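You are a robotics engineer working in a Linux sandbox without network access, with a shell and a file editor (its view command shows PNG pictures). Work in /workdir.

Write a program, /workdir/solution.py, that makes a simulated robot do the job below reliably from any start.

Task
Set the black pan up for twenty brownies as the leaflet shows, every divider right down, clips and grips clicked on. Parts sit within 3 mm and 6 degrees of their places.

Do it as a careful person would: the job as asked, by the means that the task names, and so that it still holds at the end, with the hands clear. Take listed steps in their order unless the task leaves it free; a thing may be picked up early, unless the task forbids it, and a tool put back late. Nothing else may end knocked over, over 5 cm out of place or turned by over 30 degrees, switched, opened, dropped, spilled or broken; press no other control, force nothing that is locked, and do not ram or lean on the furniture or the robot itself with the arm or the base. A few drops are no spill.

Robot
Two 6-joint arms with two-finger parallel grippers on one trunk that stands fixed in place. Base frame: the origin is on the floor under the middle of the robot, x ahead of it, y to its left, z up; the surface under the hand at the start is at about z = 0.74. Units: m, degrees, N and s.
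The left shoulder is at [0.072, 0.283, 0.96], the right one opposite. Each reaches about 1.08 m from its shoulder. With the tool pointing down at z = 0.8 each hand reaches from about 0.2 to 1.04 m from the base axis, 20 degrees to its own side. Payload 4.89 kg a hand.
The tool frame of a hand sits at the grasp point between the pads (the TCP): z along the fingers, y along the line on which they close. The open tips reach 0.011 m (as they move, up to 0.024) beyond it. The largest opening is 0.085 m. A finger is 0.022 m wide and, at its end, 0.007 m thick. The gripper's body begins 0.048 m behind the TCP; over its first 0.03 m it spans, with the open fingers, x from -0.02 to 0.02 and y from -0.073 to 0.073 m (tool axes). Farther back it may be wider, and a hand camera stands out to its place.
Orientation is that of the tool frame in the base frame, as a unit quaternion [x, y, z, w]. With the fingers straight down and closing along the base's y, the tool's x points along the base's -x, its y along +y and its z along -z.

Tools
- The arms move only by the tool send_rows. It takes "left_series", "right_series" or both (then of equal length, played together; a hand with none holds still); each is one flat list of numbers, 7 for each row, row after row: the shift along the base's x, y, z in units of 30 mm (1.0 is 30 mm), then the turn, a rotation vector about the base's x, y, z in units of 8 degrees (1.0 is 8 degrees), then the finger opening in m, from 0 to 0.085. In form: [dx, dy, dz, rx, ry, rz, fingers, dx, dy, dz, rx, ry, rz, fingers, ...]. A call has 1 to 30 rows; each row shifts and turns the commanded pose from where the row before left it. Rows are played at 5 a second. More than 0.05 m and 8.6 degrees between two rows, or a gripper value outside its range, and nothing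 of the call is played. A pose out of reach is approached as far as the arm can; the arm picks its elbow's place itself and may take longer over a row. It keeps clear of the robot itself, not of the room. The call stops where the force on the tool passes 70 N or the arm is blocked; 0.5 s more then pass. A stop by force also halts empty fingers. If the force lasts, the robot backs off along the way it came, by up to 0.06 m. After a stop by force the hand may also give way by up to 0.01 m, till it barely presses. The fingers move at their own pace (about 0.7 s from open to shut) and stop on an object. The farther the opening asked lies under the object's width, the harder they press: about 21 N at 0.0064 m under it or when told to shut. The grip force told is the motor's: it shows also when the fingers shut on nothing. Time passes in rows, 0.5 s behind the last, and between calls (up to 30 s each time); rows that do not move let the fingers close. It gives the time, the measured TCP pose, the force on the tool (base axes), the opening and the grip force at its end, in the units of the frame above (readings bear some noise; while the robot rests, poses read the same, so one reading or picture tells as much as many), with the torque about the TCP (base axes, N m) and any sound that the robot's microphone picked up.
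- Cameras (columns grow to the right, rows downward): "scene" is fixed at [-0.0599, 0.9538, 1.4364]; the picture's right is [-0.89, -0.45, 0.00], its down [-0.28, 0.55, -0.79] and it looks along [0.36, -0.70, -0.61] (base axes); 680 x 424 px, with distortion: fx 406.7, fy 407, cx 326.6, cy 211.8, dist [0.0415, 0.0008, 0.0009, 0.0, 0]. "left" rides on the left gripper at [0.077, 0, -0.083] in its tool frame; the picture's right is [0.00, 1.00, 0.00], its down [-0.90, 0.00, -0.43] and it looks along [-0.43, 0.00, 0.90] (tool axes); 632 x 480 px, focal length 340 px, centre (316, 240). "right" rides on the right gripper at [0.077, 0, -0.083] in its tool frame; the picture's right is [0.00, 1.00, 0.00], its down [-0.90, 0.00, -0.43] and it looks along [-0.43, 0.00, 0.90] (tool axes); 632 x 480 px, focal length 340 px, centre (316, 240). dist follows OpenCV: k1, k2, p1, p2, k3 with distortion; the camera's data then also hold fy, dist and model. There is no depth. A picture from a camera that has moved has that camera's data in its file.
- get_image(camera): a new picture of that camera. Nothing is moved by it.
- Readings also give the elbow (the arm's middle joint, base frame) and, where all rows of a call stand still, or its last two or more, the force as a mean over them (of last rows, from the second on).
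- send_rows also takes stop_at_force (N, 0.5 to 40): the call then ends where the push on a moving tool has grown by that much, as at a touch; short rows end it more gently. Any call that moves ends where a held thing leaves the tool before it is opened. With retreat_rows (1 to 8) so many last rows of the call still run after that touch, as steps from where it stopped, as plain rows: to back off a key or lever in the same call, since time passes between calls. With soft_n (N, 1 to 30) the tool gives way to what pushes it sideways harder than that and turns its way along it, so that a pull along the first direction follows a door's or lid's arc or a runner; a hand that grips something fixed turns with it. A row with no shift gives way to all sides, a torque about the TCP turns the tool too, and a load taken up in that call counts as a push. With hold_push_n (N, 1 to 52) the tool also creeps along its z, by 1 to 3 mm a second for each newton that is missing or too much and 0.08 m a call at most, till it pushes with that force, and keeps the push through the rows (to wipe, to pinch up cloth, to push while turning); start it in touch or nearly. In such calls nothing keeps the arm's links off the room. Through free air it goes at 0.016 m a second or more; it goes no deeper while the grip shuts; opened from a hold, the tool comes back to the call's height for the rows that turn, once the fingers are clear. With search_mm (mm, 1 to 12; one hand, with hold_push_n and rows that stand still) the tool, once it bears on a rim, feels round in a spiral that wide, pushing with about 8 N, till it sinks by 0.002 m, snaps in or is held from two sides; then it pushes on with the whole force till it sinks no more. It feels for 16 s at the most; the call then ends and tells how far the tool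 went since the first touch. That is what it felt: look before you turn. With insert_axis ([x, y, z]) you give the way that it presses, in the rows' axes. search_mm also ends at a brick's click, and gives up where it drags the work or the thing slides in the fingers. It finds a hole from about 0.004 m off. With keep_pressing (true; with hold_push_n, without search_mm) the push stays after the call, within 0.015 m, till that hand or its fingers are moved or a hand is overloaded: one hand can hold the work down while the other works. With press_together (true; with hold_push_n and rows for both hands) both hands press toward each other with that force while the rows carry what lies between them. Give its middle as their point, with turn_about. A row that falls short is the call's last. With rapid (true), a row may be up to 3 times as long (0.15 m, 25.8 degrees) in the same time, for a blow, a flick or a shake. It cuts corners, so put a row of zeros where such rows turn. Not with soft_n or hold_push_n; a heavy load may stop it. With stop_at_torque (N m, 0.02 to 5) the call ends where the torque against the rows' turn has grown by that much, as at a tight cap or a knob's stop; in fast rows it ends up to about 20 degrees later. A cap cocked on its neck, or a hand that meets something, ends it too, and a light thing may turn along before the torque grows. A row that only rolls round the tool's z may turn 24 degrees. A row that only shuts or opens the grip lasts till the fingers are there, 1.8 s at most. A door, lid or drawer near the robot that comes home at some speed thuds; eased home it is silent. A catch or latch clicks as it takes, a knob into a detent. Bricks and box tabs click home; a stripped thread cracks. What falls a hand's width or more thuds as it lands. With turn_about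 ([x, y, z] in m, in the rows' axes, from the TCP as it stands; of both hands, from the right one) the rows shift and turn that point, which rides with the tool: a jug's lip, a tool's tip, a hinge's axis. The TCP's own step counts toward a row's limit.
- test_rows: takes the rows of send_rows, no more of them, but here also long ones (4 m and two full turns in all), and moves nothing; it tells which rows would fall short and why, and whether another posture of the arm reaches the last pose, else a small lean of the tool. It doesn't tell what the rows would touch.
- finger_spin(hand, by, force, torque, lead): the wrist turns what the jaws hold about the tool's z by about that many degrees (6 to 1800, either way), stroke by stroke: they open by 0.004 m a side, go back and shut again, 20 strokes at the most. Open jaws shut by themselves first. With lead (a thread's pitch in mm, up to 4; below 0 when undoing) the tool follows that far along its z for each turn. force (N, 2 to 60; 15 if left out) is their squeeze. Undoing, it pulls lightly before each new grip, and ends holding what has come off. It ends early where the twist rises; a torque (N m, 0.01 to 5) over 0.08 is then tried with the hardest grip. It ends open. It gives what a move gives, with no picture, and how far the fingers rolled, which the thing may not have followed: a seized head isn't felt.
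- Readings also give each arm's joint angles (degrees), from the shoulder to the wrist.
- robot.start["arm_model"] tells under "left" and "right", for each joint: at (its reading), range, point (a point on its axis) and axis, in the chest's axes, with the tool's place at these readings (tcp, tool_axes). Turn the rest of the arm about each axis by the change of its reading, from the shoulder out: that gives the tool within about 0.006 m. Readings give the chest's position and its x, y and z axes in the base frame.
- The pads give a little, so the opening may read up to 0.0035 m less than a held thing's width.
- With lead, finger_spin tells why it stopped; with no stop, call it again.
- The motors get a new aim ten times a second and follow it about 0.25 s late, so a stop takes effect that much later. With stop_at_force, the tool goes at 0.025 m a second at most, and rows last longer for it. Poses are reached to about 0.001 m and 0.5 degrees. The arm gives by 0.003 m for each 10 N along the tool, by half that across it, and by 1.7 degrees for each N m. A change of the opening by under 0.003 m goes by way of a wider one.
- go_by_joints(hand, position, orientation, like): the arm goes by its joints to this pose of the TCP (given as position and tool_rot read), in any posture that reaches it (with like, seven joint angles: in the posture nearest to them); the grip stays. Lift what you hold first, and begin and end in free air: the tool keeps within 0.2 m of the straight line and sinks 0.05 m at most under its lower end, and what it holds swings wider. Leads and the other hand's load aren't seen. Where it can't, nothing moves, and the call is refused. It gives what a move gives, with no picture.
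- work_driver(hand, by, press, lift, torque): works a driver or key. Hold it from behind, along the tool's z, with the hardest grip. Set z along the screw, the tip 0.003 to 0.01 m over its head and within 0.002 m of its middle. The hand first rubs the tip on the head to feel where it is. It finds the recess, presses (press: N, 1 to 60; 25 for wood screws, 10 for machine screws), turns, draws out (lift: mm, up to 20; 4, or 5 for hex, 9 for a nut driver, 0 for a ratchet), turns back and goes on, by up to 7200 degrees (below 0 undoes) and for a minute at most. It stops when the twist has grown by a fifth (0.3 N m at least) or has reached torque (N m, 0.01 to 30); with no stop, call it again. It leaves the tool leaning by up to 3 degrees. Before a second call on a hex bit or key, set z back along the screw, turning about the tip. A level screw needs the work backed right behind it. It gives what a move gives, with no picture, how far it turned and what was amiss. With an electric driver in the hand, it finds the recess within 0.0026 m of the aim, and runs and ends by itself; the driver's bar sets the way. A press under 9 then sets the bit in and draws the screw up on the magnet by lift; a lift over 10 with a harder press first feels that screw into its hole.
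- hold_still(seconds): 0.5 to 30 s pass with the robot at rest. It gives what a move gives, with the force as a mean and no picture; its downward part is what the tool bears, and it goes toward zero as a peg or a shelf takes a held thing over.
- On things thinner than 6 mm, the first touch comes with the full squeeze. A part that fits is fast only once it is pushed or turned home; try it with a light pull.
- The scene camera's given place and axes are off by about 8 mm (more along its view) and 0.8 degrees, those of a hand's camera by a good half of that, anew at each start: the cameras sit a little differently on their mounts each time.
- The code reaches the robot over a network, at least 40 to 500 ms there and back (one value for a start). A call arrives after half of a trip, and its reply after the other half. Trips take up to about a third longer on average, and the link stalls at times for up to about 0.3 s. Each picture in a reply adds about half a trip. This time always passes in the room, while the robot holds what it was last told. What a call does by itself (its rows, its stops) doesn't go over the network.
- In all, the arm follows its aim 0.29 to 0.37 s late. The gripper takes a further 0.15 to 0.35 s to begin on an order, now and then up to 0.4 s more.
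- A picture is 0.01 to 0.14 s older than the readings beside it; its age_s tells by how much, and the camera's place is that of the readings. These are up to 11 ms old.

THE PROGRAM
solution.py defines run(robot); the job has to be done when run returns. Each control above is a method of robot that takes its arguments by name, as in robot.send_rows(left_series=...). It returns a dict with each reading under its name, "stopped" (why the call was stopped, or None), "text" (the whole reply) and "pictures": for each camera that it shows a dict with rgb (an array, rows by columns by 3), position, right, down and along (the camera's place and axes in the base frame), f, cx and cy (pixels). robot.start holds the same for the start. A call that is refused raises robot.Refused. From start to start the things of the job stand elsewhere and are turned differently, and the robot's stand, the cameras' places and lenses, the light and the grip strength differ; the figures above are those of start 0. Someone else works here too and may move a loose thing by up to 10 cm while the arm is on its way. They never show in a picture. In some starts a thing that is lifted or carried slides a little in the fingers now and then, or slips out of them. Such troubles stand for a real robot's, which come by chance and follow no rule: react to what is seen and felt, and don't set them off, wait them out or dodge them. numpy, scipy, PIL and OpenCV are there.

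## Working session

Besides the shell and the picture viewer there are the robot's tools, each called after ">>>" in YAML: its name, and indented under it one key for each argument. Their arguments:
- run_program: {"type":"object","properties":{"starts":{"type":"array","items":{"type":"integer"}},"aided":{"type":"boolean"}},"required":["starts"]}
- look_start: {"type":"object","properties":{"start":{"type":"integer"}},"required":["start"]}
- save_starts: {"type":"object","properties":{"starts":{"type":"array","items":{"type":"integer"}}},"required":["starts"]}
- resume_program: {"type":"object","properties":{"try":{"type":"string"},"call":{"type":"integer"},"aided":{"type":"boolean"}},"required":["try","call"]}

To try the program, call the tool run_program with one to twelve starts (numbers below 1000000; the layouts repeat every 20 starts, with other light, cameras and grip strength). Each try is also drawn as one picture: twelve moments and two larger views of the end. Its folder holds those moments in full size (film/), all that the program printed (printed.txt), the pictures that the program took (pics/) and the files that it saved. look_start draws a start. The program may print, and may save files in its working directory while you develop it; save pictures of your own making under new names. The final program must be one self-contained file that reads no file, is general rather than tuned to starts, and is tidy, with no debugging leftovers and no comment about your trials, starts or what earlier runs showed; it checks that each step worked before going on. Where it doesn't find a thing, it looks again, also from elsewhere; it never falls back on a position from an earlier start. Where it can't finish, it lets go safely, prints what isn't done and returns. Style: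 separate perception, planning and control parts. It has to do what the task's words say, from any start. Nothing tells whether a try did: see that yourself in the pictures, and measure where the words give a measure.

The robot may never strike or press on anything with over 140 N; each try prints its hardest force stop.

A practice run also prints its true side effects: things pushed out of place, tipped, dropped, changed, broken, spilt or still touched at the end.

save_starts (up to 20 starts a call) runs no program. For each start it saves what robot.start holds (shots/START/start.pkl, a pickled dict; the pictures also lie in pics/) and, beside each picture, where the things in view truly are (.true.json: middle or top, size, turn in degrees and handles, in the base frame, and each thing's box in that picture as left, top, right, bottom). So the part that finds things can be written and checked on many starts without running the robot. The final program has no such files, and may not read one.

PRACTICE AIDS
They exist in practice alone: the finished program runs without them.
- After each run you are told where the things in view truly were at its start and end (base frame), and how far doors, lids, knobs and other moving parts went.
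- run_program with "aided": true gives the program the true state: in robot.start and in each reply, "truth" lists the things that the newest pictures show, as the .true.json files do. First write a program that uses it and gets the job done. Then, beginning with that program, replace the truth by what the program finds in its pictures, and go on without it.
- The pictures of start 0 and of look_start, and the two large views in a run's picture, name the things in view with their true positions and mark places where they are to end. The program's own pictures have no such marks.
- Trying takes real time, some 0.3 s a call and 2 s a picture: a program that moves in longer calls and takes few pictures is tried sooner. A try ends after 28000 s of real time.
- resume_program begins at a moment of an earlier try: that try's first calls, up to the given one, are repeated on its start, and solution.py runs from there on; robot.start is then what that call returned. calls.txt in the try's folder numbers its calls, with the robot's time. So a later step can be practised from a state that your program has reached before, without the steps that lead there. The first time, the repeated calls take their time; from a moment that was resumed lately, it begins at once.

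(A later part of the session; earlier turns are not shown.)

```bash
cd /workdir; cat src/a_geometry.py; cat dev/chk.py; cat dev/x_drop3.py; cat dev/debug.py
```

```text
"""Sets the divided brownie pan up: insert, long and short dividers, rim clips, handle grips.

Parts of this file: geometry, perception, planning, control, and the job that ties them together.
Poses are 4 x 4 matrices in the base frame; lengths are metres and angles degrees.
"""
import functools
import itertools

import cv2
import numpy as np
from scipy.spatial.transform import Rotation

# ======================================================================================
# Geometry
# ======================================================================================

MM = 0.001
TABLE_Z, TABLE_NEAR_EDGE = 0.74, 0.18
FREE_BEHIND_LEAFLET = 0.125
HANDS = ('left', 'right')


def pose(x=0.0, y=0.0, z=0.0, yaw=0.0, pitch=0.0, roll=0.0):
    result = np.eye(4)
    result[:3, :3] = Rotation.from_euler('ZYX', [yaw, pitch, roll], degrees=True).as_matrix()
    result[:3, 3] = x, y, z
    return result


def twist(step):
    """The pose of a shift step[:3] and a rotation vector step[3:] (radians)."""
    result = np.eye(4)
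    result[:3, :3] = Rotation.from_rotvec(step[3:]).as_matrix()
    result[:3, 3] = step[:3]
    return result


def untwist(frame):
    return np.r_[frame[:3, 3], Rotation.from_matrix(frame[:3, :3]).as_rotvec()]


def inverse(frame):
    result = np.eye(4)
    result[:3, :3] = frame[:3, :3].T
    result[:3, 3] = -frame[:3, 3] @ frame[:3, :3]
    return result


def apply(frame, points):
    return np.asarray(points) @ frame[:3, :3].T + frame[:3, 3]


def raised(frame, height):
    return pose(z=height) @ frame


def heading(frame):
    return np.degrees(np.arctan2(frame[1, 0], frame[0, 0]))


def tilt(frame):
    return np.degrees(np.arccos(np.clip(frame[2, 2], -1, 1)))


def standing(frame):
    return tilt(frame) < 0.5 and abs(frame[2, 3] - TABLE_Z) < 0.5 * MM


def distance(a, b):
    return np.linalg.norm(a[:3, 3] - b[:3, 3])


def angle(a, b):
    return np.degrees(np.linalg.norm(untwist(inverse(a) @ b)[3:]))


def wrap(degrees, period=360.0):
    return (degrees + period / 2) % period - period / 2


HALF_TURN = pose(yaw=180)
FINGERS_DOWN = pose(pitch=180)


def box(x0, x1, y0, y1, z0, z1):
    """Low and high corner of a box that is given in millimetres."""
    return np.sort(np.array([[x0, y0, z0], [x1, y1, z1]]) * MM, axis=0)


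def corners(boxes):
    pick = np.array(list(itertools.product((0, 1), repeat=3)))
    return boxes[:, pick, np.arange(3)]


def lowest(boxes, frame):
    return apply(frame, corners(boxes))[..., 2].min()


def box_edges(boxes):
    pairs = [(a, a | bit) for a in range(8) for bit in (1, 2, 4) if not a & bit]
    return corners(boxes)[:, pairs].reshape(-1, 2, 3)


def sample(segments, spacing):
    """Points along the segments, and the unit direction at each."""
    points, directions = [], []
    for start, end in segments:
        length = np.linalg.norm(end - start)
        count = max(1, round(length / spacing))
        points.append(start + np.outer((np.arange(count) + 0.5) / count, end - start))
        directions.append(np.tile((end - start) / length, (count, 1)))
    return np.vstack(points), np.vstack(directions)


def path(*points):
    """Segments through points that are given in millimetres."""
    points = np.array(points) * MM
    return list(zip(points[:-1], points[1:]))


def first_hit(origin, rays, boxes):
    """For each ray, the multiple of it at which it first meets one of the boxes."""
    steps = (boxes[None] - origin) / np.where(np.abs(rays) < 1e-12, 1e-12, rays)[:, None, None, :]
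    enter, leave = steps.min(2).max(2), steps.max(2).min(2)
    return np.where((enter < leave) & (leave > 0), enter, np.inf).min(1)


class Shape:
    """A thing as boxes in its own frame: origin under its middle, x along it, z up.

    outline: the edges that show from any side above it; patches: points that show its colour;
    slits: points in its notches or its groove, each between two points on the metal or plastic beside it.
    """

    def __init__(self, name, colour, boxes, outline, patches, slits=(), spacing=4 * MM, upright_edges=True):
        self.name, self.colour, self.boxes = name, colour, np.array(boxes)
        edges = box_edges(self.boxes)
        lengths = np.abs(edges[:, 1] - edges[:, 0])
        keep = (lengths.max(1) > 6 * MM) & (upright_edges | (lengths[:, 2] == 0))
        self.points, self.directions = sample(edges[keep], spacing)
        self.lines = np.concatenate([edges, outline])
        self.outline = sample(outline, sum(np.linalg.norm(b - a) for a, b in outline) / 64)
        self.patches, self.slits = np.array(patches) * MM, np.array(slits) * MM
        self.corners = corners(self.boxes).reshape(-1, 3)
        self.low, self.high = self.corners.min(0), self.corners.max(0)
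        self.middle, self.size = (self.low + self.high) / 2, self.high - self.low

    def rolled(self, frame, roll):
        """The pose after a roll about the shape's length, through its middle."""
        return frame @ pose(*self.middle, roll=roll) @ pose(*-self.middle)


def pan_shape():
    boxes, outline = [box(-123.7, 123.7, -97.7, 97.7, 4.5, 7)], []
    for s in (1, -1):
        boxes += [box(-123.7, 123.7, 94.7 * s, 97.7 * s, 4.5, 56.2), box(120.7 * s, 123.7 * s, -97.7, 97.7, 4.5, 56.2),
                  box(123.7 * s, 163.6 * s, -45.1, 45.1, 45.6, 47.6), box(150.8 * s, 154 * s, -40, 40, 47.6, 55.5)]
        outline += path((124 * s, 45, 47), (164 * s, 45, 47), (164 * s, -45, 47), (124 * s, -45, 47))
        outline += path((124, 45 * s, 56), (124, 98 * s, 56), (-124, 98 * s, 56), (-124, 45 * s, 56))
    patches = [(x, y, 45) for x in (-110, -50, 50, 110) for y in (-92, 92)]
    patches += [(x, y, 47) for x in (-145, -132, 132, 145) for y in (-25, 25)]
    return Shape('pan', 'black', boxes, outline, patches, upright_edges=False)


def insert_shape():
    boxes, outline = [box(-119, 119, -93, 93, 0, 3)], []
    for s in (1, -1):
        boxes += [box(116 * s, 119 * s, -93, 93, 0, 42), box(116 * s, 119 * s, -26, 26, 42, 80)]
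        outline += path((-116, 93 * s, 2), (116, 93 * s, 2)) + path((118 * s, -26, 80), (118 * s, 26, 80))
        outline += path((118, 93 * s, 2), (118, 93 * s, 42), (118, 26 * s, 42))
        outline += path((-118, 93 * s, 2), (-118, 93 * s, 42), (-118, 26 * s, 42))
    return Shape('insert', 'steel', boxes, outline, [(x, y, 3) for x in (-80, -27, 27, 80) for y in (-65, 0, 65)])


def holder_shape():
    cuts = [-118] + [y + side for y in HOLDER_ROWS for side in (-2, 2)] + [118]
    boxes = [box(-80, 80, -118, 118, 0, 8)]
    boxes += [box(53 * s, 63 * s, a, b, 8, 22) for s in (1, -1) for a, b in zip(cuts[::2], cuts[1::2])]
    outline = path((80, 118, 6), (-80, 118, 6), (-80, -118, 6), (80, -118, 6), (80, 118, 6))
    patches = [(x, y, 12) for x in (-65, 0, 65) for y in (-110, -50, 0, 50, 110)]
    return Shape('holder', 'wood', boxes, outline, patches)


def leaflet_shape():
    """The leaning board as a flight of steps; it is known by its lower row of panels and their drawings."""
    def on_board(aside, up):
        return aside, -96.5 + up * np.sin(np.radians(27)), up * np.cos(np.radians(27))

    steps = [on_board(0, up) for up in range(0, 298, 33)]
    boxes = [box(-210, 210, low[1], 96.5, low[2], high[2]) for low, high in zip(steps, steps[1:])]
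    lines = [[(-201, up), (201, up)] for up in (11, 146)] + [[(x, 11), (x, 146)] for x in np.linspace(-201, 201, 5)]
    lines.append([(113, 38), (185, 38), (185, 96), (113, 96), (113, 38)])
    outline = [segment for line in lines for segment in path(*(on_board(*point) for point in line))]
    patches = [on_board(x + dx, up + dz) for x, up in ((-152, 60), (-53, 60), (48, 76), (149, 67))
               for dx, dz in ((-28, 0), (28, 0), (0, 16), (0, -16))]
    return Shape('leaflet', 'ink', boxes, outline, patches, spacing=50 * MM)


def divider_shape(name, colour, half, notches, notched, whole):
    """A plate that is whole between the heights `whole` and has its notches between those of `notched`."""
    cuts = [-half] + [x + side for x in notches for side in (-1.5, 1.5)] + [half]
    boxes = [box(-half, half, -1, 1, *whole)] + [box(a, b, -1, 1, *notched) for a, b in zip(cuts[::2], cuts[1::2])]
    outline = path((-half, 0, 0), (half, 0, 0), (half, 0, 40), (-half, 0, 40), (-half, 0, 0))
    patches = [(x * half, 0, z) for x in (-0.85, -0.4, 0.4, 0.85) for z in (10, 30)]
    slits = [[(x + side, 0, notched[0] + z) for side in (-5, 0, 5)] for x in notches for z in (5, 10, 15)]
    return Shape(name, colour, boxes, outline, patches, slits, spacing=3 * MM)


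def block_shape(name, colour, half_length, half_width, height):
    """A clip or a grip; the narrower top box stands for its rounded shoulders."""
    x, y, z = half_length, half_width, height
    boxes = [box(-x, x, -y, y, 0, z - 2), box(-x, x, 2 - y, y - 2, z - 2, z)]
    outline = path((x, y, z / 2), (-x, y, z / 2), (-x, -y, z / 2), (x, -y, z / 2), (x, y, z / 2))
    stations = np.linspace(-0.8, 0.8, 5) * x
    slits = [[(along, side, 0) for side in (2.5 - y, 0, y - 2.5)] for along in stations]
    return Shape(name, colour, boxes, outline, [(along, 0, z / 2) for along in stations], slits, spacing=2 * MM)


LONG_ROWS, SHORT_ROWS, HOLDER_ROWS = (46, 0, -46), (-69, -23, 23, 69), range(-99, 100, 33)
PAN, INSERT, HOLDER, LEAFLET = pan_shape(), insert_shape(), holder_shape(), leaflet_shape()
LONG = divider_shape('long divider', 'steel', 115, SHORT_ROWS, (20, 40), (0, 20))
SHORT = divider_shape('short divider', 'brass', 92, sorted(LONG_ROWS), (0, 20), (20, 40))
CLIP = block_shape('rim clip', 'teal', 29, 10, 16)
GRIP = block_shape('handle grip', 'red', 42, 11, 18)
DIVIDERS, BLOCKS = (LONG, SHORT), (CLIP, GRIP)


def tip_reach(opening):
    """How far the fingertips reach beyond the TCP; they swing back as they open."""
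    return np.interp(opening, [0, 0.02, 0.04, 0.06, 0.085], [0.024, 0.0237, 0.0222, 0.0187, 0.011])


@functools.lru_cache(maxsize=256)
def gripper_boxes(opening):
    """Fingers, linkage, body, camera and wrist in the tool frame."""
    gap, tip = opening / MM / 2, tip_reach(opening) / MM
    boxes = [box(-38, 38, -45, 45, -135, -65), box(-55, 55, -55, 55, -300, -135), box(55, 105, -25, 25, -125, -85)]
    for s in (1, -1):
        boxes += [box(-11, 11, gap * s, (gap + 8) * s, tip - 8, tip),
                  box(-11, 11, gap * s, (gap + 14) * s, tip - 40, tip - 8),
                  box(-15, 15, gap * s, (gap + 32) * s, tip - 58, tip - 38),
                  box(-20, 20, (gap * 0.6 + 3) * s, (gap * 0.5 + 52) * s, -78, tip - 56)]
    return np.array(boxes)


def gap(boxes, frame, other_boxes, other_frame):
    """At least how far two sets of boxes are apart; below zero they overlap by that much."""
    ours, theirs = frame[:3, :3].T, other_frame[:3, :3].T
    axes = np.vstack([ours, theirs, np.cross(ours[:, None], theirs[None]).reshape(-1, 3)])
    lengths = np.linalg.norm(axes, axis=1)
    axes = axes[lengths > 0.01] / lengths[lengths > 0.01, None]

    def spans(which, where):
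        return apply(where, which.mean(1)) @ axes.T, (which[:, 1] - which[:, 0]) / 2 @ np.abs(axes @ where[:3, :3]).T

    (middles, halves), (other_middles, other_halves) = spans(boxes, frame), spans(other_boxes, other_frame)
    return (np.abs(middles[:, None] - other_middles) - halves[:, None] - other_halves).max(2).min()


def nearest_turn(frame, like):
    """All things here look the same after half a turn; gives the pose that is nearer to `like`."""
    return min(frame, frame @ HALF_TURN, key=lambda variant: angle(variant, like))


class Thing:
    """A thing in the room. `on` is the thing that it sits in and moves with; a lost one has to be looked for."""

    def __init__(self, shape):
        self.shape, self.pose, self.on, self.lost = shape, None, None, True
        self.searches, self.failed_grasps, self.nudges, self.levelled = 0, [], [], False

    @property
    def middle(self):
        return apply(self.pose, self.shape.middle)

    @property
    def known(self):
        return not self.lost and (self.on is None or self.on.known)


class World:
    """Where the things are believed to be."""

    def __init__(self):
        shapes = [PAN, HOLDER, INSERT] + [LONG] * 3 + [SHORT] * 4 + [CLIP, GRIP] * 2 + [LEAFLET]
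        self.things = [Thing(shape) for shape in shapes]
        self.pan, self.holder, self.insert, *_, self.leaflet = self.things
        self.worktop = None

    def note_worktop(self):
        """Takes the rectangle that the standing things span as a part of the table that is sure to be there."""
        points = np.vstack([apply(frame, shape.corners) for shape, frame in self.others() if standing(frame)])
        self.worktop = points.min(0)[:2], points.max(0)[:2]

    def on_worktop(self, points):
        return (points[..., :2] > self.worktop[0]).all() and (points[..., :2] < self.worktop[1]).all()

    @property
    def wall(self):
        """How far ahead a hand may go: the leaflet stands with its back to a wall."""
        return self.leaflet.middle[0] + FREE_BEHIND_LEAFLET if self.leaflet.known else np.inf

    def put(self, thing, frame):
        for other in self.things:
            if other.on is thing:
                self.put(other, frame @ inverse(thing.pose) @ other.pose)
        thing.pose, thing.lost = frame, False

    def others(self, *without):
        return [(thing.shape, thing.pose) for thing in self.things if thing not in without and thing.known]

    def room(self, boxes, frame, *without):
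        """At least how far the boxes are from the things and the wall, up to 5 cm."""
        points = apply(frame, corners(boxes).reshape(-1, 3))
        low, high = points.min(0), points.max(0)
        result = min(0.05, self.wall - high[0])
        for shape, where in self.others(*without):
            theirs = apply(where, shape.corners)
            if max((theirs.min(0) - high).max(), (low - theirs.max(0)).max()) < result:
                result = min(result, gap(boxes, frame, shape.boxes, where))
        return result

    def clearance(self, boxes, frame, *without):
        """Like `room`, but the table counts too."""
        return min(self.room(boxes, frame, *without), lowest(boxes, frame) - TABLE_Z)
import numpy as np, sys
SEAT = {'I': [(0, 0, 787, 0)], 'L': [(0, y, 770, 0) for y in (46, 0, -46)], 'S': [(x, 0, 770, 90) for x in (-69, -23, 23, 69)],
        'C': [(0, y, 799, 0) for y in (96.2, -96.2)], 'G': [(x, 0, 797, 0) for x in (152.4, -152.4)]}
for line in sys.stdin:
    name, pan, *parts = [p.split() for p in line.strip().split(';')]
    px, py, pyaw = map(float, pan); c, s = np.cos(np.radians(pyaw)), np.sin(np.radians(pyaw)); worst = []; used = set()
    for k, *v in parts:
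        x, y, z, yaw = map(float, v); lx, ly = c * (x - px) + s * (y - py), -s * (x - px) + c * (y - py)
        d, seat = min((np.linalg.norm([lx - q[0], ly - q[1], z - q[2]]), q) for q in SEAT[k]); used.add((k, seat))
        worst.append((d, abs((yaw - pyaw - seat[3] + 90) % 180 - 90), k))
    print(name[0], 'seats filled', len(used), 'worst %.1f mm (%s), %.0f deg' % (max(worst)[0], max(worst)[2], max(w[1] for w in worst)))

_place0 = Job.place
_V = {}
def _place(self, arm, seat):
    i = self.seats.index(seat)
    if i not in _V: return _place0(self, arm, seat)
    share = _V.pop(i); load = arm.load; turn = self.way_in(arm, load, seat)
    if share > 1:
        home = seat.pose @ turn; askew = pose(z=0.02) @ pose(pitch=7 * (1 if share > 2.5 else -1)) @ pose(z=-0.02)
        arm.travel(load.tool_at(raised(home @ askew, seat.lip + 0.035)), still=2)
        arm.settle(load.tool_at(raised(home @ askew, seat.lip + 0.02)))
        arm.feel(load.tool_at(raised(home @ askew, 0.012)), 3, give=2)
        arm.let_go().lost = True
        log('WEDGE', load.part.shape.name, load.part.middle * 1000)
        raise Setback('injected wedge')
    goal = load.tool_at(raised(seat.pose @ turn, seat.lip + 0.028))
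    way = [arm.pose] + route(self.world, arm.hand, arm.pose, goal, 0.002, load)
    frames = [arm.pose] + [f for a, b in zip(way, way[1:]) for f in between(arm.hand, a, b, 0.02)[1:] + [b]]
    k = max(1, int(share * len(frames))); frames = (frames + [goal] * 3)[:k + 4]
    rows = arm._rows(frames)
    for r in rows[max(0, k - 2):]: r[6] = load.grasp.width + 0.008
    arm.load = None; arm._send(rows); arm.asked = rows[-1][6]; arm.grip(arm.asked)
    self.world.put(load.part, arm.pose @ load.pose); load.part.lost = True
    log('DROP', load.part.shape.name, 'share %.2f' % share, load.part.middle * 1000)
    raise Setback('injected drop')
Job.place = _place
_wrap(Job, 'level', None, None)
_hs = Seat.high_spot
def high_spot(self, part):
    r = _hs(self, part)
    if r is not None: log(' LEVEL', r * 1000)
    return r
Seat.high_spot = high_spot
_wrap(Lookout, 'inspect', None, lambda self, s, r, arm: log('  top is up', r))
def experiment(job, robot):
    rng = np.random.default_rng(int(robot.start['pictures']['left']['rgb'].astype(np.int64).sum() % 100003))
    share = lambda: rng.uniform(0.0, 0.35) if rng.random() < 0.55 else rng.uniform(0.35, 0.999)
    for i in rng.choice([1, 2, 3], 2, replace=False): _V[int(i)] = share()
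    a, b, c = map(int, rng.permutation([4, 5, 6, 7])[:3])
    _V[a], _V[b], _V[c] = share(), share(), rng.uniform(2, 3)
    job.seats = job.seats[:8]
    job.run()


# ---- development harness (not part of the program) ----
import pickle as _pk, traceback as _tb, time as _time
np.set_printoptions(precision=1, suppress=True, linewidth=220)
_LOG = open('log.txt', 'w'); _N = [0]; _J = [None]; _TRUTH = {}
def log(*a):
    print('%6.1f' % _J[0].arms['left'].readings['t'], *a, file=_LOG); _LOG.flush()
def _e(T):
    u = untwist(T); return np.r_[u[:3] * 1000, np.degrees(u[3:])]
_KEY = {'pan': 'baking pan', 'insert': 'insert', 'holder': 'holder'}
def _true(thing):
    L = [t for t in _J[0].arms['left'].readings.get('truth') or [] if _KEY.get(thing.shape.name, thing.shape.name) in t['name']]
    if not L or thing.pose is None: return ''
    t = min(L, key=lambda t: np.linalg.norm(t['centre'] - thing.middle))
    return 'err %s yaw %.1f tilt %.1f/%s' % ((thing.middle - t['centre']) * 1000, wrap(heading(thing.pose) - t['yaw'], 90), tilt(thing.pose), t['tilt'])
_look = Arm.look
def look(self):
    get = self.robot.get_image; keep = {}
    reply = get(camera=self.hand); self.readings.update(reply); p = reply['pictures'][self.hand]
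    other = (self.other.pose, gripper_boxes(self.other.opening))
    v = View(self.camera, p, self.pose[:3, 3], self.opening, other)
    _N[0] += 1; v.n = _N[0]
    ok, png = cv2.imencode('.png', p['rgb'][..., ::-1]); open('%03d.png' % _N[0], 'wb').write(png.tobytes())
    _pk.dump(dict(pic={k: x for k, x in p.items() if k != 'rgb'}, hand=self.hand, tcp=self.pose[:3, 3], opening=self.opening, other=other, truth=reply.get('truth'),
                  mount=self.camera.mount, white=self.camera.white, t=self.readings['t'],
                  world=[(t.shape.name, t.pose, t.lost, self.world.things.index(t.on) if t.on else None) for t in self.world.things]), open('%03d.pkl' % _N[0], 'wb'))
    log('   pic', _N[0], self.hand)
    return v
Arm.look = look
def _wrap(cls, name, before=None, after=None):
    f = getattr(cls, name)
    def g(self, *a, **k):
        s = before(self, *a, **k) if before else None
        try: r = f(self, *a, **k)
        except Setback as e:
            if not getattr(e, 'seen', 0): log('SETBACK in', name, e); e.seen = 1
            raise
        if after: after(self, s, r, *a, **k)
        return r
    setattr(cls, name, g)
_FITS = []
_fit0 = fit
def fit(*a, **k):
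    r = _fit0(*a, **k); _FITS.append(r); return r
def _sup(): return ' '.join('%.2f/%d' % (f.support, f.count) for f in sorted(_FITS, key=lambda f: -f.support)[:2])
def _clear(self, *a, **k): _FITS.clear()
def _b_refit(self, views, thing, *a, **k): _FITS.clear(); return thing.pose.copy()
_wrap(Lookout, 'correct', _b_refit, lambda self, s, r, views, thing, *a, **k: log('  correct', thing.shape.name, r, _sup(), _e(inverse(s) @ thing.pose), _true(thing)))
_wrap(Lookout, 'confirm', _clear, lambda self, s, r, views, thing: log('  confirm', thing.shape.name, _sup(), _true(thing)))
_wrap(Lookout, 'spot', lambda self, *a, **k: (_FITS.clear(), _time.time())[1], lambda self, s, r, views, thing, *a, **k: log('  spot', thing.shape.name, r, _sup(), _true(thing), '%.0fs' % (_time.time() - s), 'pics', [v.n for v in views], 'index', self.world.things.index(thing), a[1:], thing.pose is not None and thing.middle * 1000))
_wrap(Lookout, 'lose', lambda self, thing: log('  lose', thing.shape.name, _sup(), _true(thing)))
_wrap(Lookout, 'find', lambda self, thing: log(' find', thing.shape.name))
_wrap(Lookout, 'correct_load', lambda self, v, arm: (_FITS.clear(), arm.load.pose.copy())[1], lambda self, s, r, v, arm: (self.world.put(arm.load.part, arm.pose @ arm.load.pose), log('  inspect', _sup(), _e(inverse(s) @ arm.load.pose), _true(arm.load.part))))
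_wrap(Job, 'fill', lambda self, seat: log('== fill', seat.shape.name, seat.frame[:3, 3] * 1000))
_wrap(Job, 'check_all', lambda self: log('== check'))
_wrap(Job, 'put_down', lambda self, arm: (log(' put_down', arm.hand), arm.load.part)[1], lambda self, s, r, arm: log('  down at', s.middle * 1000))
_wrap(Job, 'hand_over', lambda self, arm, frame, g: log(' hand_over', attitude(arm.hand, arm.load.tool_at(frame)), attitude(arm.other.hand, frame @ g.frame), 'at', g.frame[:3, 3] * 1000))
_wrap(Job, 'pick', lambda self, arm, part, g, *a, **k: log(' pick', arm.hand, part.shape.name, part.middle * 1000, 'roll', g.roll, 'at', g.frame[:3, 3] * 1000, 'open %.0f' % (g.opening * 1000), 'att', attitude(arm.hand, part.pose @ g.frame)))
_wrap(Arm, 'grasp', None, lambda self, s, r, part, g: log('  held', r is not None, self.opening, self.readings[self.hand + '_finger_force'], r and _e(r.pose @ g.frame), self.readings[self.hand + '_wrist_force']))
for _m in ('lean_in', 'slot_in', 'click_on'):
    _wrap(Job, _m, None, lambda self, s, r, arm, seat, home, *a, _m=_m: log(' ', _m, r, _e(inverse(home) @ arm.pose @ arm.load.pose), arm.sounds[-60:]))
_wrap(Job, 'press_down', None, lambda self, s, r, arm, home, *a: log('  press', r))
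_pc = pick_choices
def pick_choices(world, part):
    t = _time.time(); r = _pc(world, part); log('  choices', len(r), sum(c[2].fit_for_work for c in r), '%.1fs' % (_time.time() - t)); return r
_wrap(Arm, 'feel', None, lambda self, s, r, goal, force, *a, **k: log('    feel', force, r, _e(inverse(goal) @ self.pose), self.readings[self.hand + '_wrist_force'], self.readings[self.hand + '_ft_torque']))
_wrap(Arm, 'settle', lambda self, goal: self.readings['t'], lambda self, s, r, goal: log('    settle %.1fs' % (self.readings['t'] - s), _e(inverse(goal) @ self.pose)))
_wrap(Arm, 'move', None, None)
for _m in ('push', 'drag'): _wrap(Arm, _m, lambda self, start, shift, _m=_m: log('  NUDGE', _m, self.hand, start[:3, 3] * 1000, attitude(self.hand, start), shift * 1000))
_wrap(Job, 'nudge', lambda self, part: log(' nudge', part.shape.name, part.middle * 1000, 'tilt %.0f' % tilt(part.pose)))
_send0 = Arm._send
def _send(self, rows, **k):
    r = _send0(self, rows, **k)
    if r and 'stop_at_force' not in k: log('    STOPPED', self.hand, self.readings['stopped'])
    return r
Arm._send = _send
_wrap(Arm, 'reaches', None, lambda self, s, r, *g: r or log('    no reach', self.hand, g[-1][:3, 3] * 1000, attitude(self.hand, g[-1])))
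def run(robot):
    _J[0] = job = Job(robot)
    try: job.run() if 'experiment' not in globals() else experiment(job, robot)
    except Exception: print(_tb.format_exc()[-900:]); log(_tb.format_exc())
    import resource; log('RSS', resource.getrusage(resource.RUSAGE_SELF).ru_maxrss // 1024, 'CPU %.0f' % _time.process_time())
_wrap(Job, 'gauge', lambda self, arm, *a: arm.load.pose.copy(), lambda self, s, r, arm, *a: log('  gauge', _e(inverse(s) @ arm.load.pose)[2], arm.opening))
```

```bash
cd /workdir; for s in 712 714; do echo "#### $s"; grep -E "DROP|WEDGE|pick|held|SETBACK|choices|spot|NUDGE|nudge|== " runs/055_start$s/log.txt | cut -c1-210; done
```

```text
#### 712
  48.5   spot holder True 0.72/160 0.72/160 err [ 0.2 -0.1 -0. ] yaw -0.1 tilt 0.0/0 7s pics [1, 2] index 1 (0.55,) [ 574.2 -207.1  751. ]
  48.5   spot insert True 0.97/194 0.97/194 err [ 1.5  0.4 -0. ] yaw 0.4 tilt 0.0/0 21s pics [1, 2] index 2 (0.55,) [630.5 590.4 780. ]
  48.5   spot rim clip True 1.00/78 1.00/78 err [-0.5  0.4  0. ] yaw 0.2 tilt 0.0/0 7s pics [1, 2] index 10 (0.55,) [405.5 196.4 748. ]
  48.5   spot handle grip True 1.00/95 1.00/95 err [ 0.  0. -0.] yaw -0.3 tilt 0.0/0 7s pics [1, 2] index 11 (0.55,) [361. -88. 749.]
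  48.5   spot rim clip True 1.00/78 1.00/78 err [-0.3 -0.1 -0. ] yaw -0.6 tilt 0.0/0 2s pics [1, 2] index 12 (0.55,) [375.7  38.9 748. ]
  48.5   spot handle grip True 1.00/11 1.00/10 err [-0.5  0.6  0. ] yaw 0.3 tilt 0.0/0 3s pics [1, 2] index 13 (0.55,) [386.5 349.6 749. ]
  79.8 == fill insert [0. 0. 7.]
  79.8   choices 26 26 0.5s
  85.0  pick left insert [630.5 590.4 780. ] roll 0 at [117.5   0.   70. ] open 21 att [-0.   0.  41.6 -1.2]
  96.1   held True 0.0026 32.9 [-0.4  0.  -0.3  0.  -0.1  0. ] [0.3, 0.6, -0.2]
 168.1 == fill long divider [ 0. 46.  3.]
 168.1   choices 224 224 0.5s
 172.8  pick right long divider [ 606.6 -201.   768. ] roll 0 at [ 0. -0. 44.] open 20 att [  0.   -0.    8.7 -88.6]
 184.2   held True 0.0019 30.5 [ 0.3  0.  -0.1  0.  -0.1  0. ] [-0.7, -0.4, -1.1]
 189.6 DROP long divider share 0.15 [ 601.9 -181.6  879. ]
 189.6 SETBACK in fill injected drop
 208.1   spot long divider True 0.92/728 0.88/1020 err [-1.3  0.6 -1.1] yaw 0.1 tilt 2.3/0 9s pics [19, 20, 21, 22, 23, 24] index 5 (0.12, True) [ 604.7 -199.4  766.9]
 225.8 == fill long divider [ 0. 46.  3.]
 225.8   choices 208 208 1.3s
 230.4  pick right long divider [ 604.7 -199.4  766.9] roll 0 at [ 0. -0. 44.] open 20 att [  0.5  -2.3   8.8 -88.7]
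 241.1   held True 0.002 30.6 [-0.1  0.  -0.6  0.  -0.1  0. ] [0.9, 0.5, 0.5]
 243.0 SETBACK in feel the long divider slipped out of the fingers
 262.9   spot long divider True 0.91/785 0.87/781 err [-1.4  0.  -0.9] yaw 0.3 tilt 2.7/0 10s pics [26, 27, 28, 29, 30, 31] index 5 (0.12, True) [ 605.6 -200.   767.1]
 281.8 == fill long divider [ 0. 46.  3.]
 281.8   choices 208 208 0.5s
 286.4  pick right long divider [ 605.6 -200.   767.1] roll 0 at [ 0. -0. 44.] open 20 att [  0.5  -2.7   8.8 -88.4]
 298.2   held True 0.0019 30.6 [ 1.1  0.  -0.1  0.  -0.1  0. ] [-1.0, 0.0, -0.7]
 352.1 == fill long divider [0. 0. 3.]
 352.1   choices 220 220 0.4s
 352.1  pick right long divider [ 638.9 -195.3  768. ] roll 0 at [ 0. -0. 44.] open 20 att [  0.   -0.    8.8 -88.7]
 366.1   held True 0.0022 30.1 [-0.3  0.   0.2  0.  -0.2  0. ] [0.0, 0.5, 1.2]
 404.2 == fill long divider [  0. -46.   3.]
 404.2   choices 224 224 0.4s
 404.2  pick right long divider [ 671.7 -189.6  768. ] roll 0 at [ 0. -0. 44.] open 20 att [  0.   -0.    8.8 -88.7]
 418.2   held True 0.0022 30.9 [-0.1  0.   0.3  0.  -0.2  0. ] [0.2, 0.2, 0.4]
 423.4 DROP long divider share 0.14 [ 672.5 -189.5  878. ]
 423.4 SETBACK in fill injected drop
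 442.0   spot long divider True 0.86/1036 0.85/972 err [-0.5  0.7  1. ] yaw 0.2 tilt 0.1/0 18s pics [43, 44, 45, 46, 47, 48] index 3 (0.12, True) [ 671.5 -189.3  769. ]
 461.4 == fill long divider [  0. -46.   3.]
 461.4   choices 224 224 0.4s
 465.9  pick right long divider [ 671.5 -189.3  769. ] roll 0 at [ 0. -0. 44.] open 20 att [  0.    0.1   8.8 -88.6]
 475.2   held True 0.002 30.1 [-0.1  0.  -0.1  0.   0.   0. ] [-0.2, 0.4, 0.9]
 526.0 == fill short divider [-69.   0.   3.]
 526.0   choices 240 240 1.0s
 526.0  pick right short divider [ 573.8 -206.8  768. ] roll 0 at [ 0.  -0.  46.5] open 20 att [  0.   -0.    8.6 -88.5]
 540.3   held True 0.002 31.0 [ 0.6  0.  -0.3  0.   0.3  0. ] [0.3, 0.2, -0.5]
 548.5 DROP short divider share 0.75 [562.7  56.4 877.8]
 548.5 SETBACK in fill injected drop
 574.1   spot short divider True 0.99/823 0.98/823 err [-0.6 -0.1  0.4] yaw 0.2 tilt 90.8/90 7s pics [56, 57, 58, 59, 60, 61] index 7 (0.12, True) [569.4 -56.1 741.4]
 586.4 == fill short divider [-69.   0.   3.]
 586.4   choices 0 0 0.0s
 586.4  nudge short divider [569.4 -56.1 741.4] tilt 91
 598.4   NUDGE drag right [569.4 -56.1 766.7] [ 0.  -0.  23.2 66.8] [-88.1 -47.3   0. ]
 612.7 SETBACK in lose the short divider is not where it was
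 636.8   spot short divider True 1.00/1075 1.00/1075 err [-0.4  0.5  0.3] yaw 0.3 tilt 89.9/90 8s pics [63, 64, 65, 66, 67, 68] index 7 (0.12, True) [500.6 -93.5 741.3]
 654.8 == fill short divider [-69.   0.   3.]
 654.8   choices 16 0 0.0s
 654.8  pick left short divider [500.6 -93.5 741.3] roll 90 at [ 66.3 -23.7  20. ] open 58 att [ -0.9 -29.8 -49.8  48.1]
 670.0   held True 0.0399 35.4 [-0.3  0.  -3.1  0.   0.1  0. ] [0.0, 0.7, 6.5]
 688.0   held True 0.002 30.6 [0.3 0.  0.4 0.  0.1 0. ] [-2.6, -2.7, -0.4]
 735.4 == fill short divider [-23.   0.   3.]
 735.4   choices 248 248 0.6s
 735.4  pick right short divider [ 541.5 -212.7  768. ] roll 0 at [ 0.  -0.  46.5] open 20 att [  0.    0.    8.5 -88.4]
 749.8   held True 0.0021 30.2 [-0.1  0.   0.4  0.  -0.2  0. ] [-0.2, -0.7, 0.1]
 776.3 == fill short divider [23.  0.  3.]
 776.3   choices 256 256 0.4s
 776.3  pick right short divider [ 509.5 -218.2  768. ] roll 0 at [ 0.  -0.  46.5] open 20 att [  0.    0.    8.4 -88.3]
 790.7   held True 0.002 30.6 [ 0.   0.   0.  -0.   0.2  0. ] [1.0, -0.3, -0.2]
 808.5 WEDGE short divider [559.8 149.1 799.8]
 808.5 SETBACK in fill injected wedge
 834.5   spot short divider True 0.92/654 0.92/659 err [-1.2  0.1 -0. ] yaw -0.4 tilt 0.0/0 7s pics [80, 81, 82, 83, 84, 85] index 9 (0.12, True) [559.8 149.1 770. ]
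 846.5 == fill short divider [23.  0.  3.]
 856.6 == fill short divider [69.  0.  3.]
 856.6   choices 256 256 0.3s
 861.1  pick right short divider [ 476.9 -224.4  768. ] roll 0 at [ 0.  -0.  46.5] open 20 att [  0.    0.    8.2 -88. ]
 872.6   held True 0.002 30.5 [-0.2  0.  -0.2  0.  -0.1  0. ] [0.2, -0.1, -0.6]
 878.4 DROP short divider share 0.20 [ 487.5 -166.6  878.1]
 878.4 SETBACK in fill injected drop
 897.3   spot short divider True 0.99/809 0.99/794 err [-0.2  0.2  0.8] yaw 0.4 tilt 88.1/90 8s pics [90, 91, 92, 93, 94, 95] index 6 (0.12, True) [ 437.8 -237.8  741.8]
 913.9 == fill short divider [69.  0.  3.]
 913.9   choices 4 0 0.0s
 918.2  pick right short divider [ 437.8 -237.8  741.8] roll 90 at [-84.7 -23.7  20. ] open 58 att [ 29.1   7.1 -21.  120.9]
 932.0   held False 0.0331 1.6 None [1.3, 0.8, 7.2]
 932.0 SETBACK in lose the short divider is not where it was
 957.7   spot short divider True 1.00/801 1.00/801 err [-0.1  0.6  0.4] yaw -0.1 tilt 89.0/90 7s pics [97, 98, 99, 100, 101, 102] index 6 (0.12, True) [ 431.9 -237.4  741.4]
 978.9 == fill short divider [69.  0.  3.]
 978.9   choices 4 0 0.0s
 983.1  pick right short divider [ 431.9 -237.4  741.4] roll 90 at [-84.7 -23.7  20. ] open 58 att [ 29.6   5.5 -22.  120.6]
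 997.2   held True 0.0394 28.8 [-0.7  0.  -1.2  0.   0.3  0. ] [-0.6, -0.1, 7.4]
1000.4 SETBACK in move the short divider slipped out of the fingers
1024.8   spot short divider True 1.00/791 1.00/791 err [-0.1 -0.   0.6] yaw 0.3 tilt 88.4/90 9s pics [104, 105, 106, 107, 108, 109] index 6 (0.12, True) [ 432.9 -233.   741.6]
1045.3 == fill short divider [69.  0.  3.]
1045.3   choices 4 0 0.0s
1049.5  pick right short divider [ 432.9 -233.   741.6] roll 90 at [-84.7 -23.7  20. ] open 58 att [ 29.5   5.8 -21.3 119.2]
1063.3   held False 0.0336 1.6 None [0.9, -0.7, 7.5]
1063.3 SETBACK in lose the short divider is not where it was
1090.3   spot short divider True 1.00/781 1.00/783 err [-0.9 -0.3  0.7] yaw 0.1 tilt 88.3/90 7s pics [111, 112, 113, 114, 115, 116] index 6 (0.12, True) [ 426.1 -232.3  741.7]
1111.0 == fill short divider [69.  0.  3.]
1111.0   choices 4 0 0.0s
1115.2  pick right short divider [ 426.1 -232.3  741.7] roll 90 at [-84.7 -23.7  20. ] open 58 att [ 29.7   5.3 -21.9 -61.4]
1126.6   held False 0.0316 3.2 None [0.4, -1.4, 8.9]
1126.6 SETBACK in lose the short divider is not where it was
1144.8   spot short divider True 1.00/900 1.00/900 err [-0.1 -0.1  0.8] yaw -0.3 tilt 88.2/90 6s pics [118, 119, 120, 121, 122] index 6 (0.12, True) [ 421.9 -231.1  741.8]
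1159.3 == fill short divider [69.  0.  3.]
1159.3   choices 4 0 0.0s
1163.6  pick right short divider [ 421.9 -231.1  741.8] roll 90 at [-84.7 -23.7  20. ] open 58 att [ 29.6   5.6 -21.8 119. ]
1177.7   held False 0.0337 1.3 None [0.4, -0.8, 8.2]
1177.7 SETBACK in lose the short divider is not where it was
1205.0   spot short divider True 1.00/763 1.00/767 err [0.  0.3 0.8] yaw -0.5 tilt 88.0/90 7s pics [124, 125, 126, 127, 128, 129] index 6 (0.12, True) [ 418.  -230.7  741.8]
1224.8 == fill short divider [69.  0.  3.]
1224.8   choices 4 0 0.0s
1229.0  pick right short divider [ 418.  -230.7  741.8] roll 90 at [-84.7 -23.7  20. ] open 58 att [ 29.6   4.6 -22.5 -62.6]
1242.6   held False 0.0338 1.6 None [0.1, -0.5, 8.6]
1242.6 SETBACK in lose the short divider is not where it was
1264.2   spot short divider True 1.00/820 1.00/820 err [-0.1  0.6  0.5] yaw -0.3 tilt 89.0/90 7s pics [131, 132, 133, 134, 135, 136] index 6 (0.12, True) [ 411.9 -229.4  741.5]
1284.4 == fill short divider [69.  0.  3.]
1284.4   choices 4 0 0.0s
1288.6  pick right short divider [ 411.9 -229.4  741.5] roll 90 at [-84.7 -23.7  20. ] open 58 att [ 29.9   3.3 -23.3 117.7]
1303.5   held True 0.0399 35.5 [ 0.1  0.  -2.2  0.   0.2  0. ] [1.9, -0.6, 6.6]
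1324.4   held True 0.0018 30.5 [-0.9  0.   0.2  0.   0.1  0. ] [-1.5, 2.0, 0.3]
1369.0 == check
#### 714
  48.9   spot holder True 0.89/165 0.89/165 err [ 0.2  0.6 -0. ] yaw -0.0 tilt 0.0/0 11s pics [1, 2] index 1 (0.55,) [ 465.2 -263.4  751. ]
  48.9   spot insert True 0.97/301 0.96/301 err [ 1.5 -0.2 -0. ] yaw -0.3 tilt 0.0/0 17s pics [1, 2] index 2 (0.55,) [488.5 428.8 780. ]
  48.9   spot rim clip True 1.00/52 1.00/52 err [ 0.1 -0.  -0. ] yaw 0.5 tilt 0.0/0 6s pics [1, 2] index 10 (0.55,) [316.1  13.  748. ]
  48.9   spot handle grip True 1.00/67 1.00/67 err [ 0.3 -0.4 -0. ] yaw 0.2 tilt 0.0/0 7s pics [1, 2] index 11 (0.55,) [311.3 -85.4 749. ]
  48.9   spot rim clip True 1.00/11 1.00/13 err [ 0.5 -0.   0. ] yaw -0.4 tilt 0.0/0 2s pics [1, 2] index 12 (0.55,) [327.5 143.  748. ]
  48.9   spot handle grip True 1.00/11 0.99/251 err [ 0.4 -0.5  0. ] yaw 0.4 tilt 0.0/0 3s pics [1, 2] index 13 (0.55,) [328.4 242.5 749. ]
  77.9 == fill insert [0. 0. 7.]
  77.9   choices 48 48 0.2s
  82.8  pick left insert [488.5 428.8 780. ] roll 0 at [-117.5   -0.    70. ] open 21 att [-0.   0.  26.5 65.2]
  94.7   held True 0.0027 37.0 [ 0.   0.  -0.2  0.  -0.1  0. ] [0.2, 1.4, 0.0]
 188.8 == fill long divider [ 0. 46.  3.]
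 188.8   choices 252 252 1.0s
 193.4  pick right long divider [ 495.7 -277.4  768. ] roll 0 at [-0.  0. 44.] open 20 att [ 0.  -0.   1.1 63.8]
 206.6   held True 0.002 35.7 [-0.6  0.   0.1  0.   0.1  0. ] [0.4, -0.3, -0.9]
 246.1 == fill long divider [0. 0. 3.]
 246.1   choices 232 232 1.0s
 246.1  pick right long divider [ 525.4 -291.5  768. ] roll 0 at [-0.  0. 44.] open 20 att [-0.  -0.  -0.7 65.6]
 259.5   held True 0.002 35.5 [-0.2  0.   1.1  0.   0.   0. ] [-0.2, -0.9, 0.1]
 267.4 DROP long divider share 0.53 [505.4 -33.1 878. ]
 267.4 SETBACK in fill injected drop
 285.6   spot long divider True 0.97/992 0.97/993 err [ 0.7 -0.1  0.4] yaw 0.2 tilt 48.2/48 8s pics [23, 24, 25, 26, 27] index 4 (0.12, True) [ 508.7 -142.1  768.4]
 302.3 == fill long divider [0. 0. 3.]
 302.3   choices 54 40 0.3s
 306.5  pick right long divider [ 508.7 -142.1  768.4] roll 0 at [-0.  0. 44.] open 20 att [17.5 44.9  6.4 52.7]
 315.7   held False 0.0202 0.0 None [-0.2, -1.2, 0.2]
 315.7 SETBACK in lose the long divider is not where it was
 342.2   spot long divider True 0.98/1082 0.98/1083 err [ 0.7 -0.1  0.2] yaw 0.3 tilt 48.2/48 20s pics [29, 30, 31, 32, 33, 34] index 4 (0.12, True) [ 508.7 -142.1  768.2]
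 362.0 == fill long divider [0. 0. 3.]
 362.0   choices 54 40 0.3s
 366.3  pick right long divider [ 508.7 -142.1  768.2] roll 0 at [-6.2  0.  43.2] open 20 att [31.5 35.5  1.3 51.2]
 377.6   held False 0.0196 0.0 None [0.0, 1.0, -0.3]
 377.6 SETBACK in lose the long divider is not where it was
 400.1   spot long divider True 0.99/890 0.99/893 err [ 0.8 -0.2  0.2] yaw 0.3 tilt 48.2/48 17s pics [36, 37, 38, 39, 40] index 4 (0.12, True) [ 508.8 -142.2  768.2]
 417.4 == fill long divider [0. 0. 3.]
 417.4   choices 54 40 0.2s
 421.7  pick right long divider [ 508.8 -142.2  768.2] roll 0 at [-12.    0.   40.8] open 20 att [44.1 24.2 -3.7 49.7]
 432.7   held False 0.0203 0.0 None [0.3, 0.2, -0.3]
 432.7 SETBACK in lose the long divider is not where it was
 459.0   spot long divider True 0.97/1073 0.97/1072 err [ 0.6 -0.1  0.2] yaw 0.3 tilt 48.3/48 11s pics [42, 43, 44, 45, 46, 47] index 4 (0.12, True) [ 508.6 -142.1  768.2]
 479.7 == fill long divider [0. 0. 3.]
 479.7   choices 54 40 0.3s
 484.0  pick right long divider [ 508.6 -142.1  768.2] roll 0 at [-0.  0. 44.] open 20 att [17.6 45.   6.4 52.8]
 495.4   held False 0.0203 0.0 None [-0.5, 0.1, -0.1]
 495.4 SETBACK in lose the long divider is not where it was
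 518.6   spot long divider True 0.97/888 0.93/922 err [0.5 0.  0.1] yaw 0.4 tilt 48.5/49 10s pics [49, 50, 51, 52, 53] index 4 (0.12, True) [ 508.5 -142.   768.1]
 536.1 == fill long divider [0. 0. 3.]
 536.1   choices 54 40 0.3s
 540.4  pick right long divider [ 508.5 -142.   768.1] roll 0 at [-12.    0.   40.8] open 20 att [44.2 24.5 -3.8 49.7]
 552.6   held True 0.0019 35.9 [ 0.7  0.  -0.2  0.  -0.1  0. ] [-0.4, 0.6, 0.2]
 609.9 == fill long divider [  0. -46.   3.]
 609.9   choices 216 216 0.5s
 609.9  pick right long divider [ 555.1 -305.4  768. ] roll 0 at [-0.  0. 44.] open 20 att [ 0.  -0.  -2.3 67.2]
 622.1   held True 0.0021 35.3 [-0.2  0.   0.1  0.  -0.1  0. ] [-0.6, -0.4, 0.0]
 634.4 DROP long divider share 0.98 [449.9 140.2 837. ]
 634.4 SETBACK in fill injected drop
 660.6   spot long divider True 0.85/732 0.81/605 err [ 1.6 -0.4  0. ] yaw 0.2 tilt 0.0/0 14s pics [61, 62, 63, 64, 65, 66] index 3 (0.12, True) [448.6 140.6 770. ]
 676.5 == fill long divider [  0. -46.   3.]
 689.6 == fill short divider [-69.   0.   3.]
 689.6   choices 228 228 1.0s
 694.3  pick right short divider [ 376.  -221.8  768. ] roll 0 at [-0.   0.  46.5] open 20 att [ 0.  -0.  11.  53.9]
 708.5   held True 0.002 35.2 [-0.1  0.  -0.2  0.   0.2  0. ] [0.0, 0.2, 0.1]
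 717.0 DROP short divider share 0.57 [454.6  81.  877.9]
 717.0 SETBACK in fill injected drop
 743.4   spot short divider True 0.97/920 0.97/917 err [ 0.8 -0.   1.7] yaw -0.5 tilt 77.1/78 8s pics [71, 72, 73, 74, 75, 76] index 6 (0.12, True) [421.8 -34.  777.7]
 756.0 == fill short divider [-69.   0.   3.]
 756.0   choices 56 0 0.1s
 761.0  pick right short divider [421.8 -34.  777.7] roll 90 at [-62.5 -23.7  20. ] open 58 att [-3.1 15.3 25.4 42. ]
 777.4   held True 0.0396 24.8 [ 0.2  0.  -2.9  0.  -0.   0. ] [0.9, -0.5, 0.4]
 797.5   held True 0.0019 35.4 [0.9 0.  0.  0.  0.  0. ] [1.3, 0.8, 0.1]
 845.3 == fill short divider [-23.   0.   3.]
 845.3   choices 244 244 0.5s
 849.8  pick right short divider [ 405.7 -235.6  768. ] roll 0 at [-0.   0.  46.5] open 20 att [ 0.  -0.   8.1 56.8]
 862.0   held True 0.002 35.9 [-0.2  0.   0.1  0.  -0.1  0. ] [0.9, 0.3, 0.0]
 889.5 == fill short divider [23.  0.  3.]
 889.5   choices 268 268 0.6s
 889.5  pick right short divider [ 435.5 -249.6  768. ] roll 0 at [-0.   0.  46.5] open 20 att [ 0.  -0.   5.4 59.5]
 902.8   held True 0.002 35.4 [-0.1  0.   0.3  0.  -0.2  0. ] [-0.3, 0.5, -0.7]
 920.9 WEDGE short divider [496.  121.4 794.5]
 920.9 SETBACK in fill injected wedge
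 948.4   spot short divider True 0.95/714 0.94/663 err [ 0.  -0.7  0. ] yaw 0.3 tilt 0.0/0 7s pics [88, 89, 90, 91, 92, 93] index 8 (0.12, True) [496.  121.3 770. ]
 964.8 == fill short divider [23.  0.  3.]
 974.1 == fill short divider [69.  0.  3.]
 974.1   choices 268 268 0.3s
 978.5  pick right short divider [ 465.9 -263.6  768. ] roll 0 at [-0.   0.  46.5] open 20 att [ 0.  -0.   3.1 61.8]
 989.5   held True 0.002 35.8 [ 0.   0.  -0.1  0.   0.1  0. ] [0.1, 0.5, 0.2]
 994.5 DROP short divider share 0.00 [ 465.  -263.4  858.8]
 994.5 SETBACK in fill injected drop
1017.0   spot short divider True 0.95/792 0.95/791 err [ 0.4 -0.4  0.9] yaw -0.0 tilt 0.5/0 7s pics [98, 99, 100, 101, 102, 103] index 7 (0.12, True) [ 465.4 -264.4  768.9]
1033.3 == fill short divider [69.  0.  3.]
1033.3   choices 268 268 0.3s
1037.6  pick right short divider [ 465.4 -264.4  768.9] roll 0 at [-0.   0.  46.5] open 20 att [-0.1 -0.5  3.1 61.9]
1048.8   held True 0.0021 34.9 [0.2 0.  0.3 0.  0.2 0. ] [0.1, 0.2, 0.4]
1092.8 == check
```

```bash
cd /workdir; awk '$1>300 && $1<556' runs/055_start714/log.txt | grep -E "pick|settle|feel|held|STOPPED" | cut -c1-220; grep -n "" runs/055_start714/calls.txt | awk -F'[ :]+' '1' | sed -n 1,3p; grep -E " 3(0[6-9]|1[0-6])\.[0-9]" runs/055_start714/calls.txt | cut -c1-400; echo; awk '$1>915 && $1<1000' runs/055_start712/log.txt | grep -E "pick|settle|feel|held|STOPPED" | cut -c1-220
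```

```text
 306.5  pick right long divider [ 508.7 -142.1  768.4] roll 0 at [-0.  0. 44.] open 20 att [17.5 44.9  6.4 52.7]
 313.2     settle 1.4s [ 0.1  0.6 -0.3 -0.1  0.1 -0.1]
 315.7     feel 5 True [-0.5 -0.1 -5.6  0.4  0.2 -0.2] [-0.2, -1.2, 0.2] [-0.03, -0.04, 0.0]
 315.7   held False 0.0202 0.0 None [-0.2, -1.2, 0.2]
 366.3  pick right long divider [ 508.7 -142.1  768.2] roll 0 at [-6.2  0.  43.2] open 20 att [31.5 35.5  1.3 51.2]
 375.2     settle 3.8s [-0.1  0.7  0.5 -0.1 -0.3 -0.2]
 377.6     feel 5 True [ 0.4 -0.3 -7.5  0.9  0.2  0. ] [0.0, 1.0, -0.3] [-0.06, -0.08, 0.01]
 377.6   held False 0.0196 0.0 None [0.0, 1.0, -0.3]
 421.7  pick right long divider [ 508.8 -142.2  768.2] roll 0 at [-12.    0.   40.8] open 20 att [44.1 24.2 -3.7 49.7]
 430.5     settle 3.7s [-0.5 -0.2 -0.   0.1  0.2  0. ]
 432.7     feel 5 True [ -1.   -0.2 -11.2  -0.   -0.4   0.3] [0.3, 0.2, -0.3] [-0.02, -0.01, -0.02]
 432.7   held False 0.0203 0.0 None [0.3, 0.2, -0.3]
 484.0  pick right long divider [ 508.6 -142.1  768.2] roll 0 at [-0.  0. 44.] open 20 att [17.6 45.   6.4 52.8]
 492.8     settle 3.6s [-0.4  0.5  0.3  0.2  0.   0.1]
 495.4     feel 5 True [-0.6  0.7 -4.2  1.   0.3 -0.1] [-0.5, 0.1, -0.1] [-0.02, 0.01, 0.01]
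 495.4   held False 0.0203 0.0 None [-0.5, 0.1, -0.1]
 540.4  pick right long divider [ 508.5 -142.   768.1] roll 0 at [-12.    0.   40.8] open 20 att [44.2 24.5 -3.8 49.7]
 548.0     settle 2.5s [ 0.3 -0.6  0.2 -0.2 -0.  -0.1]
 550.6     feel 5 False [-0.7  1.1  0.2 -0.3  0.1 -0.1] [0.4, -0.5, -0.5] [-0.04, 0.0, 0.0]
 552.6   held True 0.0019 35.9 [ 0.7  0.  -0.2  0.  -0.1  0. ] [-0.4, 0.6, 0.2]
 554.6     feel 15 False [ 0.2  0.1 -0.1  0.   0.   0. ] [0.5, 0.3, -0.9] [-0.02, -0.02, 0.0]
1:1 0.1 s test_rows
2:2 2.9 s send_rows
3:3 3.0 s test_rows
180 306.5 s send_rows
181 306.7 s test_rows
182 306.8 s test_rows
183 310.6 s send_rows
184 311.8 s send_rows
185 313.2 s send_rows
186 315.7 s send_rows
187 316.7 s send_rows

 918.2  pick right short divider [ 437.8 -237.8  741.8] roll 90 at [-84.7 -23.7  20. ] open 58 att [ 29.1   7.1 -21.  120.9]
 925.7     settle 3.6s [ 0.1 -0.1  0.6  0.1 -0.3 -0.2]
 927.9     feel 5 False [ 0.3  0.2 -0.7 -0.3  0.4 -0.1] [0.1, -0.7, -0.1] [-0.02, 0.01, -0.01]
 930.7     feel 3 True [-0.3  0.1 -3.1  0.2  0.4  0.4] [-0.6, -0.8, 1.5] [0.02, -0.03, -0.03]
 932.0   held False 0.0331 1.6 None [1.3, 0.8, 7.2]
 983.1  pick right short divider [ 431.9 -237.4  741.4] roll 90 at [-84.7 -23.7  20. ] open 58 att [ 29.6   5.5 -22.  120.6]
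 990.4     settle 3.5s [-0.3  0.1 -0.1  0.4  0.1 -0.2]
 992.7     feel 5 False [-0.2 -0.5  0.2 -0.2  0.4  0. ] [-0.3, 0.4, -0.5] [-0.02, 0.01, -0.02]
 995.7     feel 3 True [ 0.7 -0.2 -2.3  0.2 -0.3 -0.1] [0.0, 0.3, 0.1] [0.02, 0.01, -0.01]
 997.2   held True 0.0394 28.8 [-0.7  0.  -1.2  0.   0.3  0. ] [-0.6, -0.1, 7.4]
 999.1     feel 15 False [ 0.8  0.6  2.5 -0.   0.2  0. ] [-0.1, -0.5, -0.9] [-0.03, -0.02, 0.01]
```

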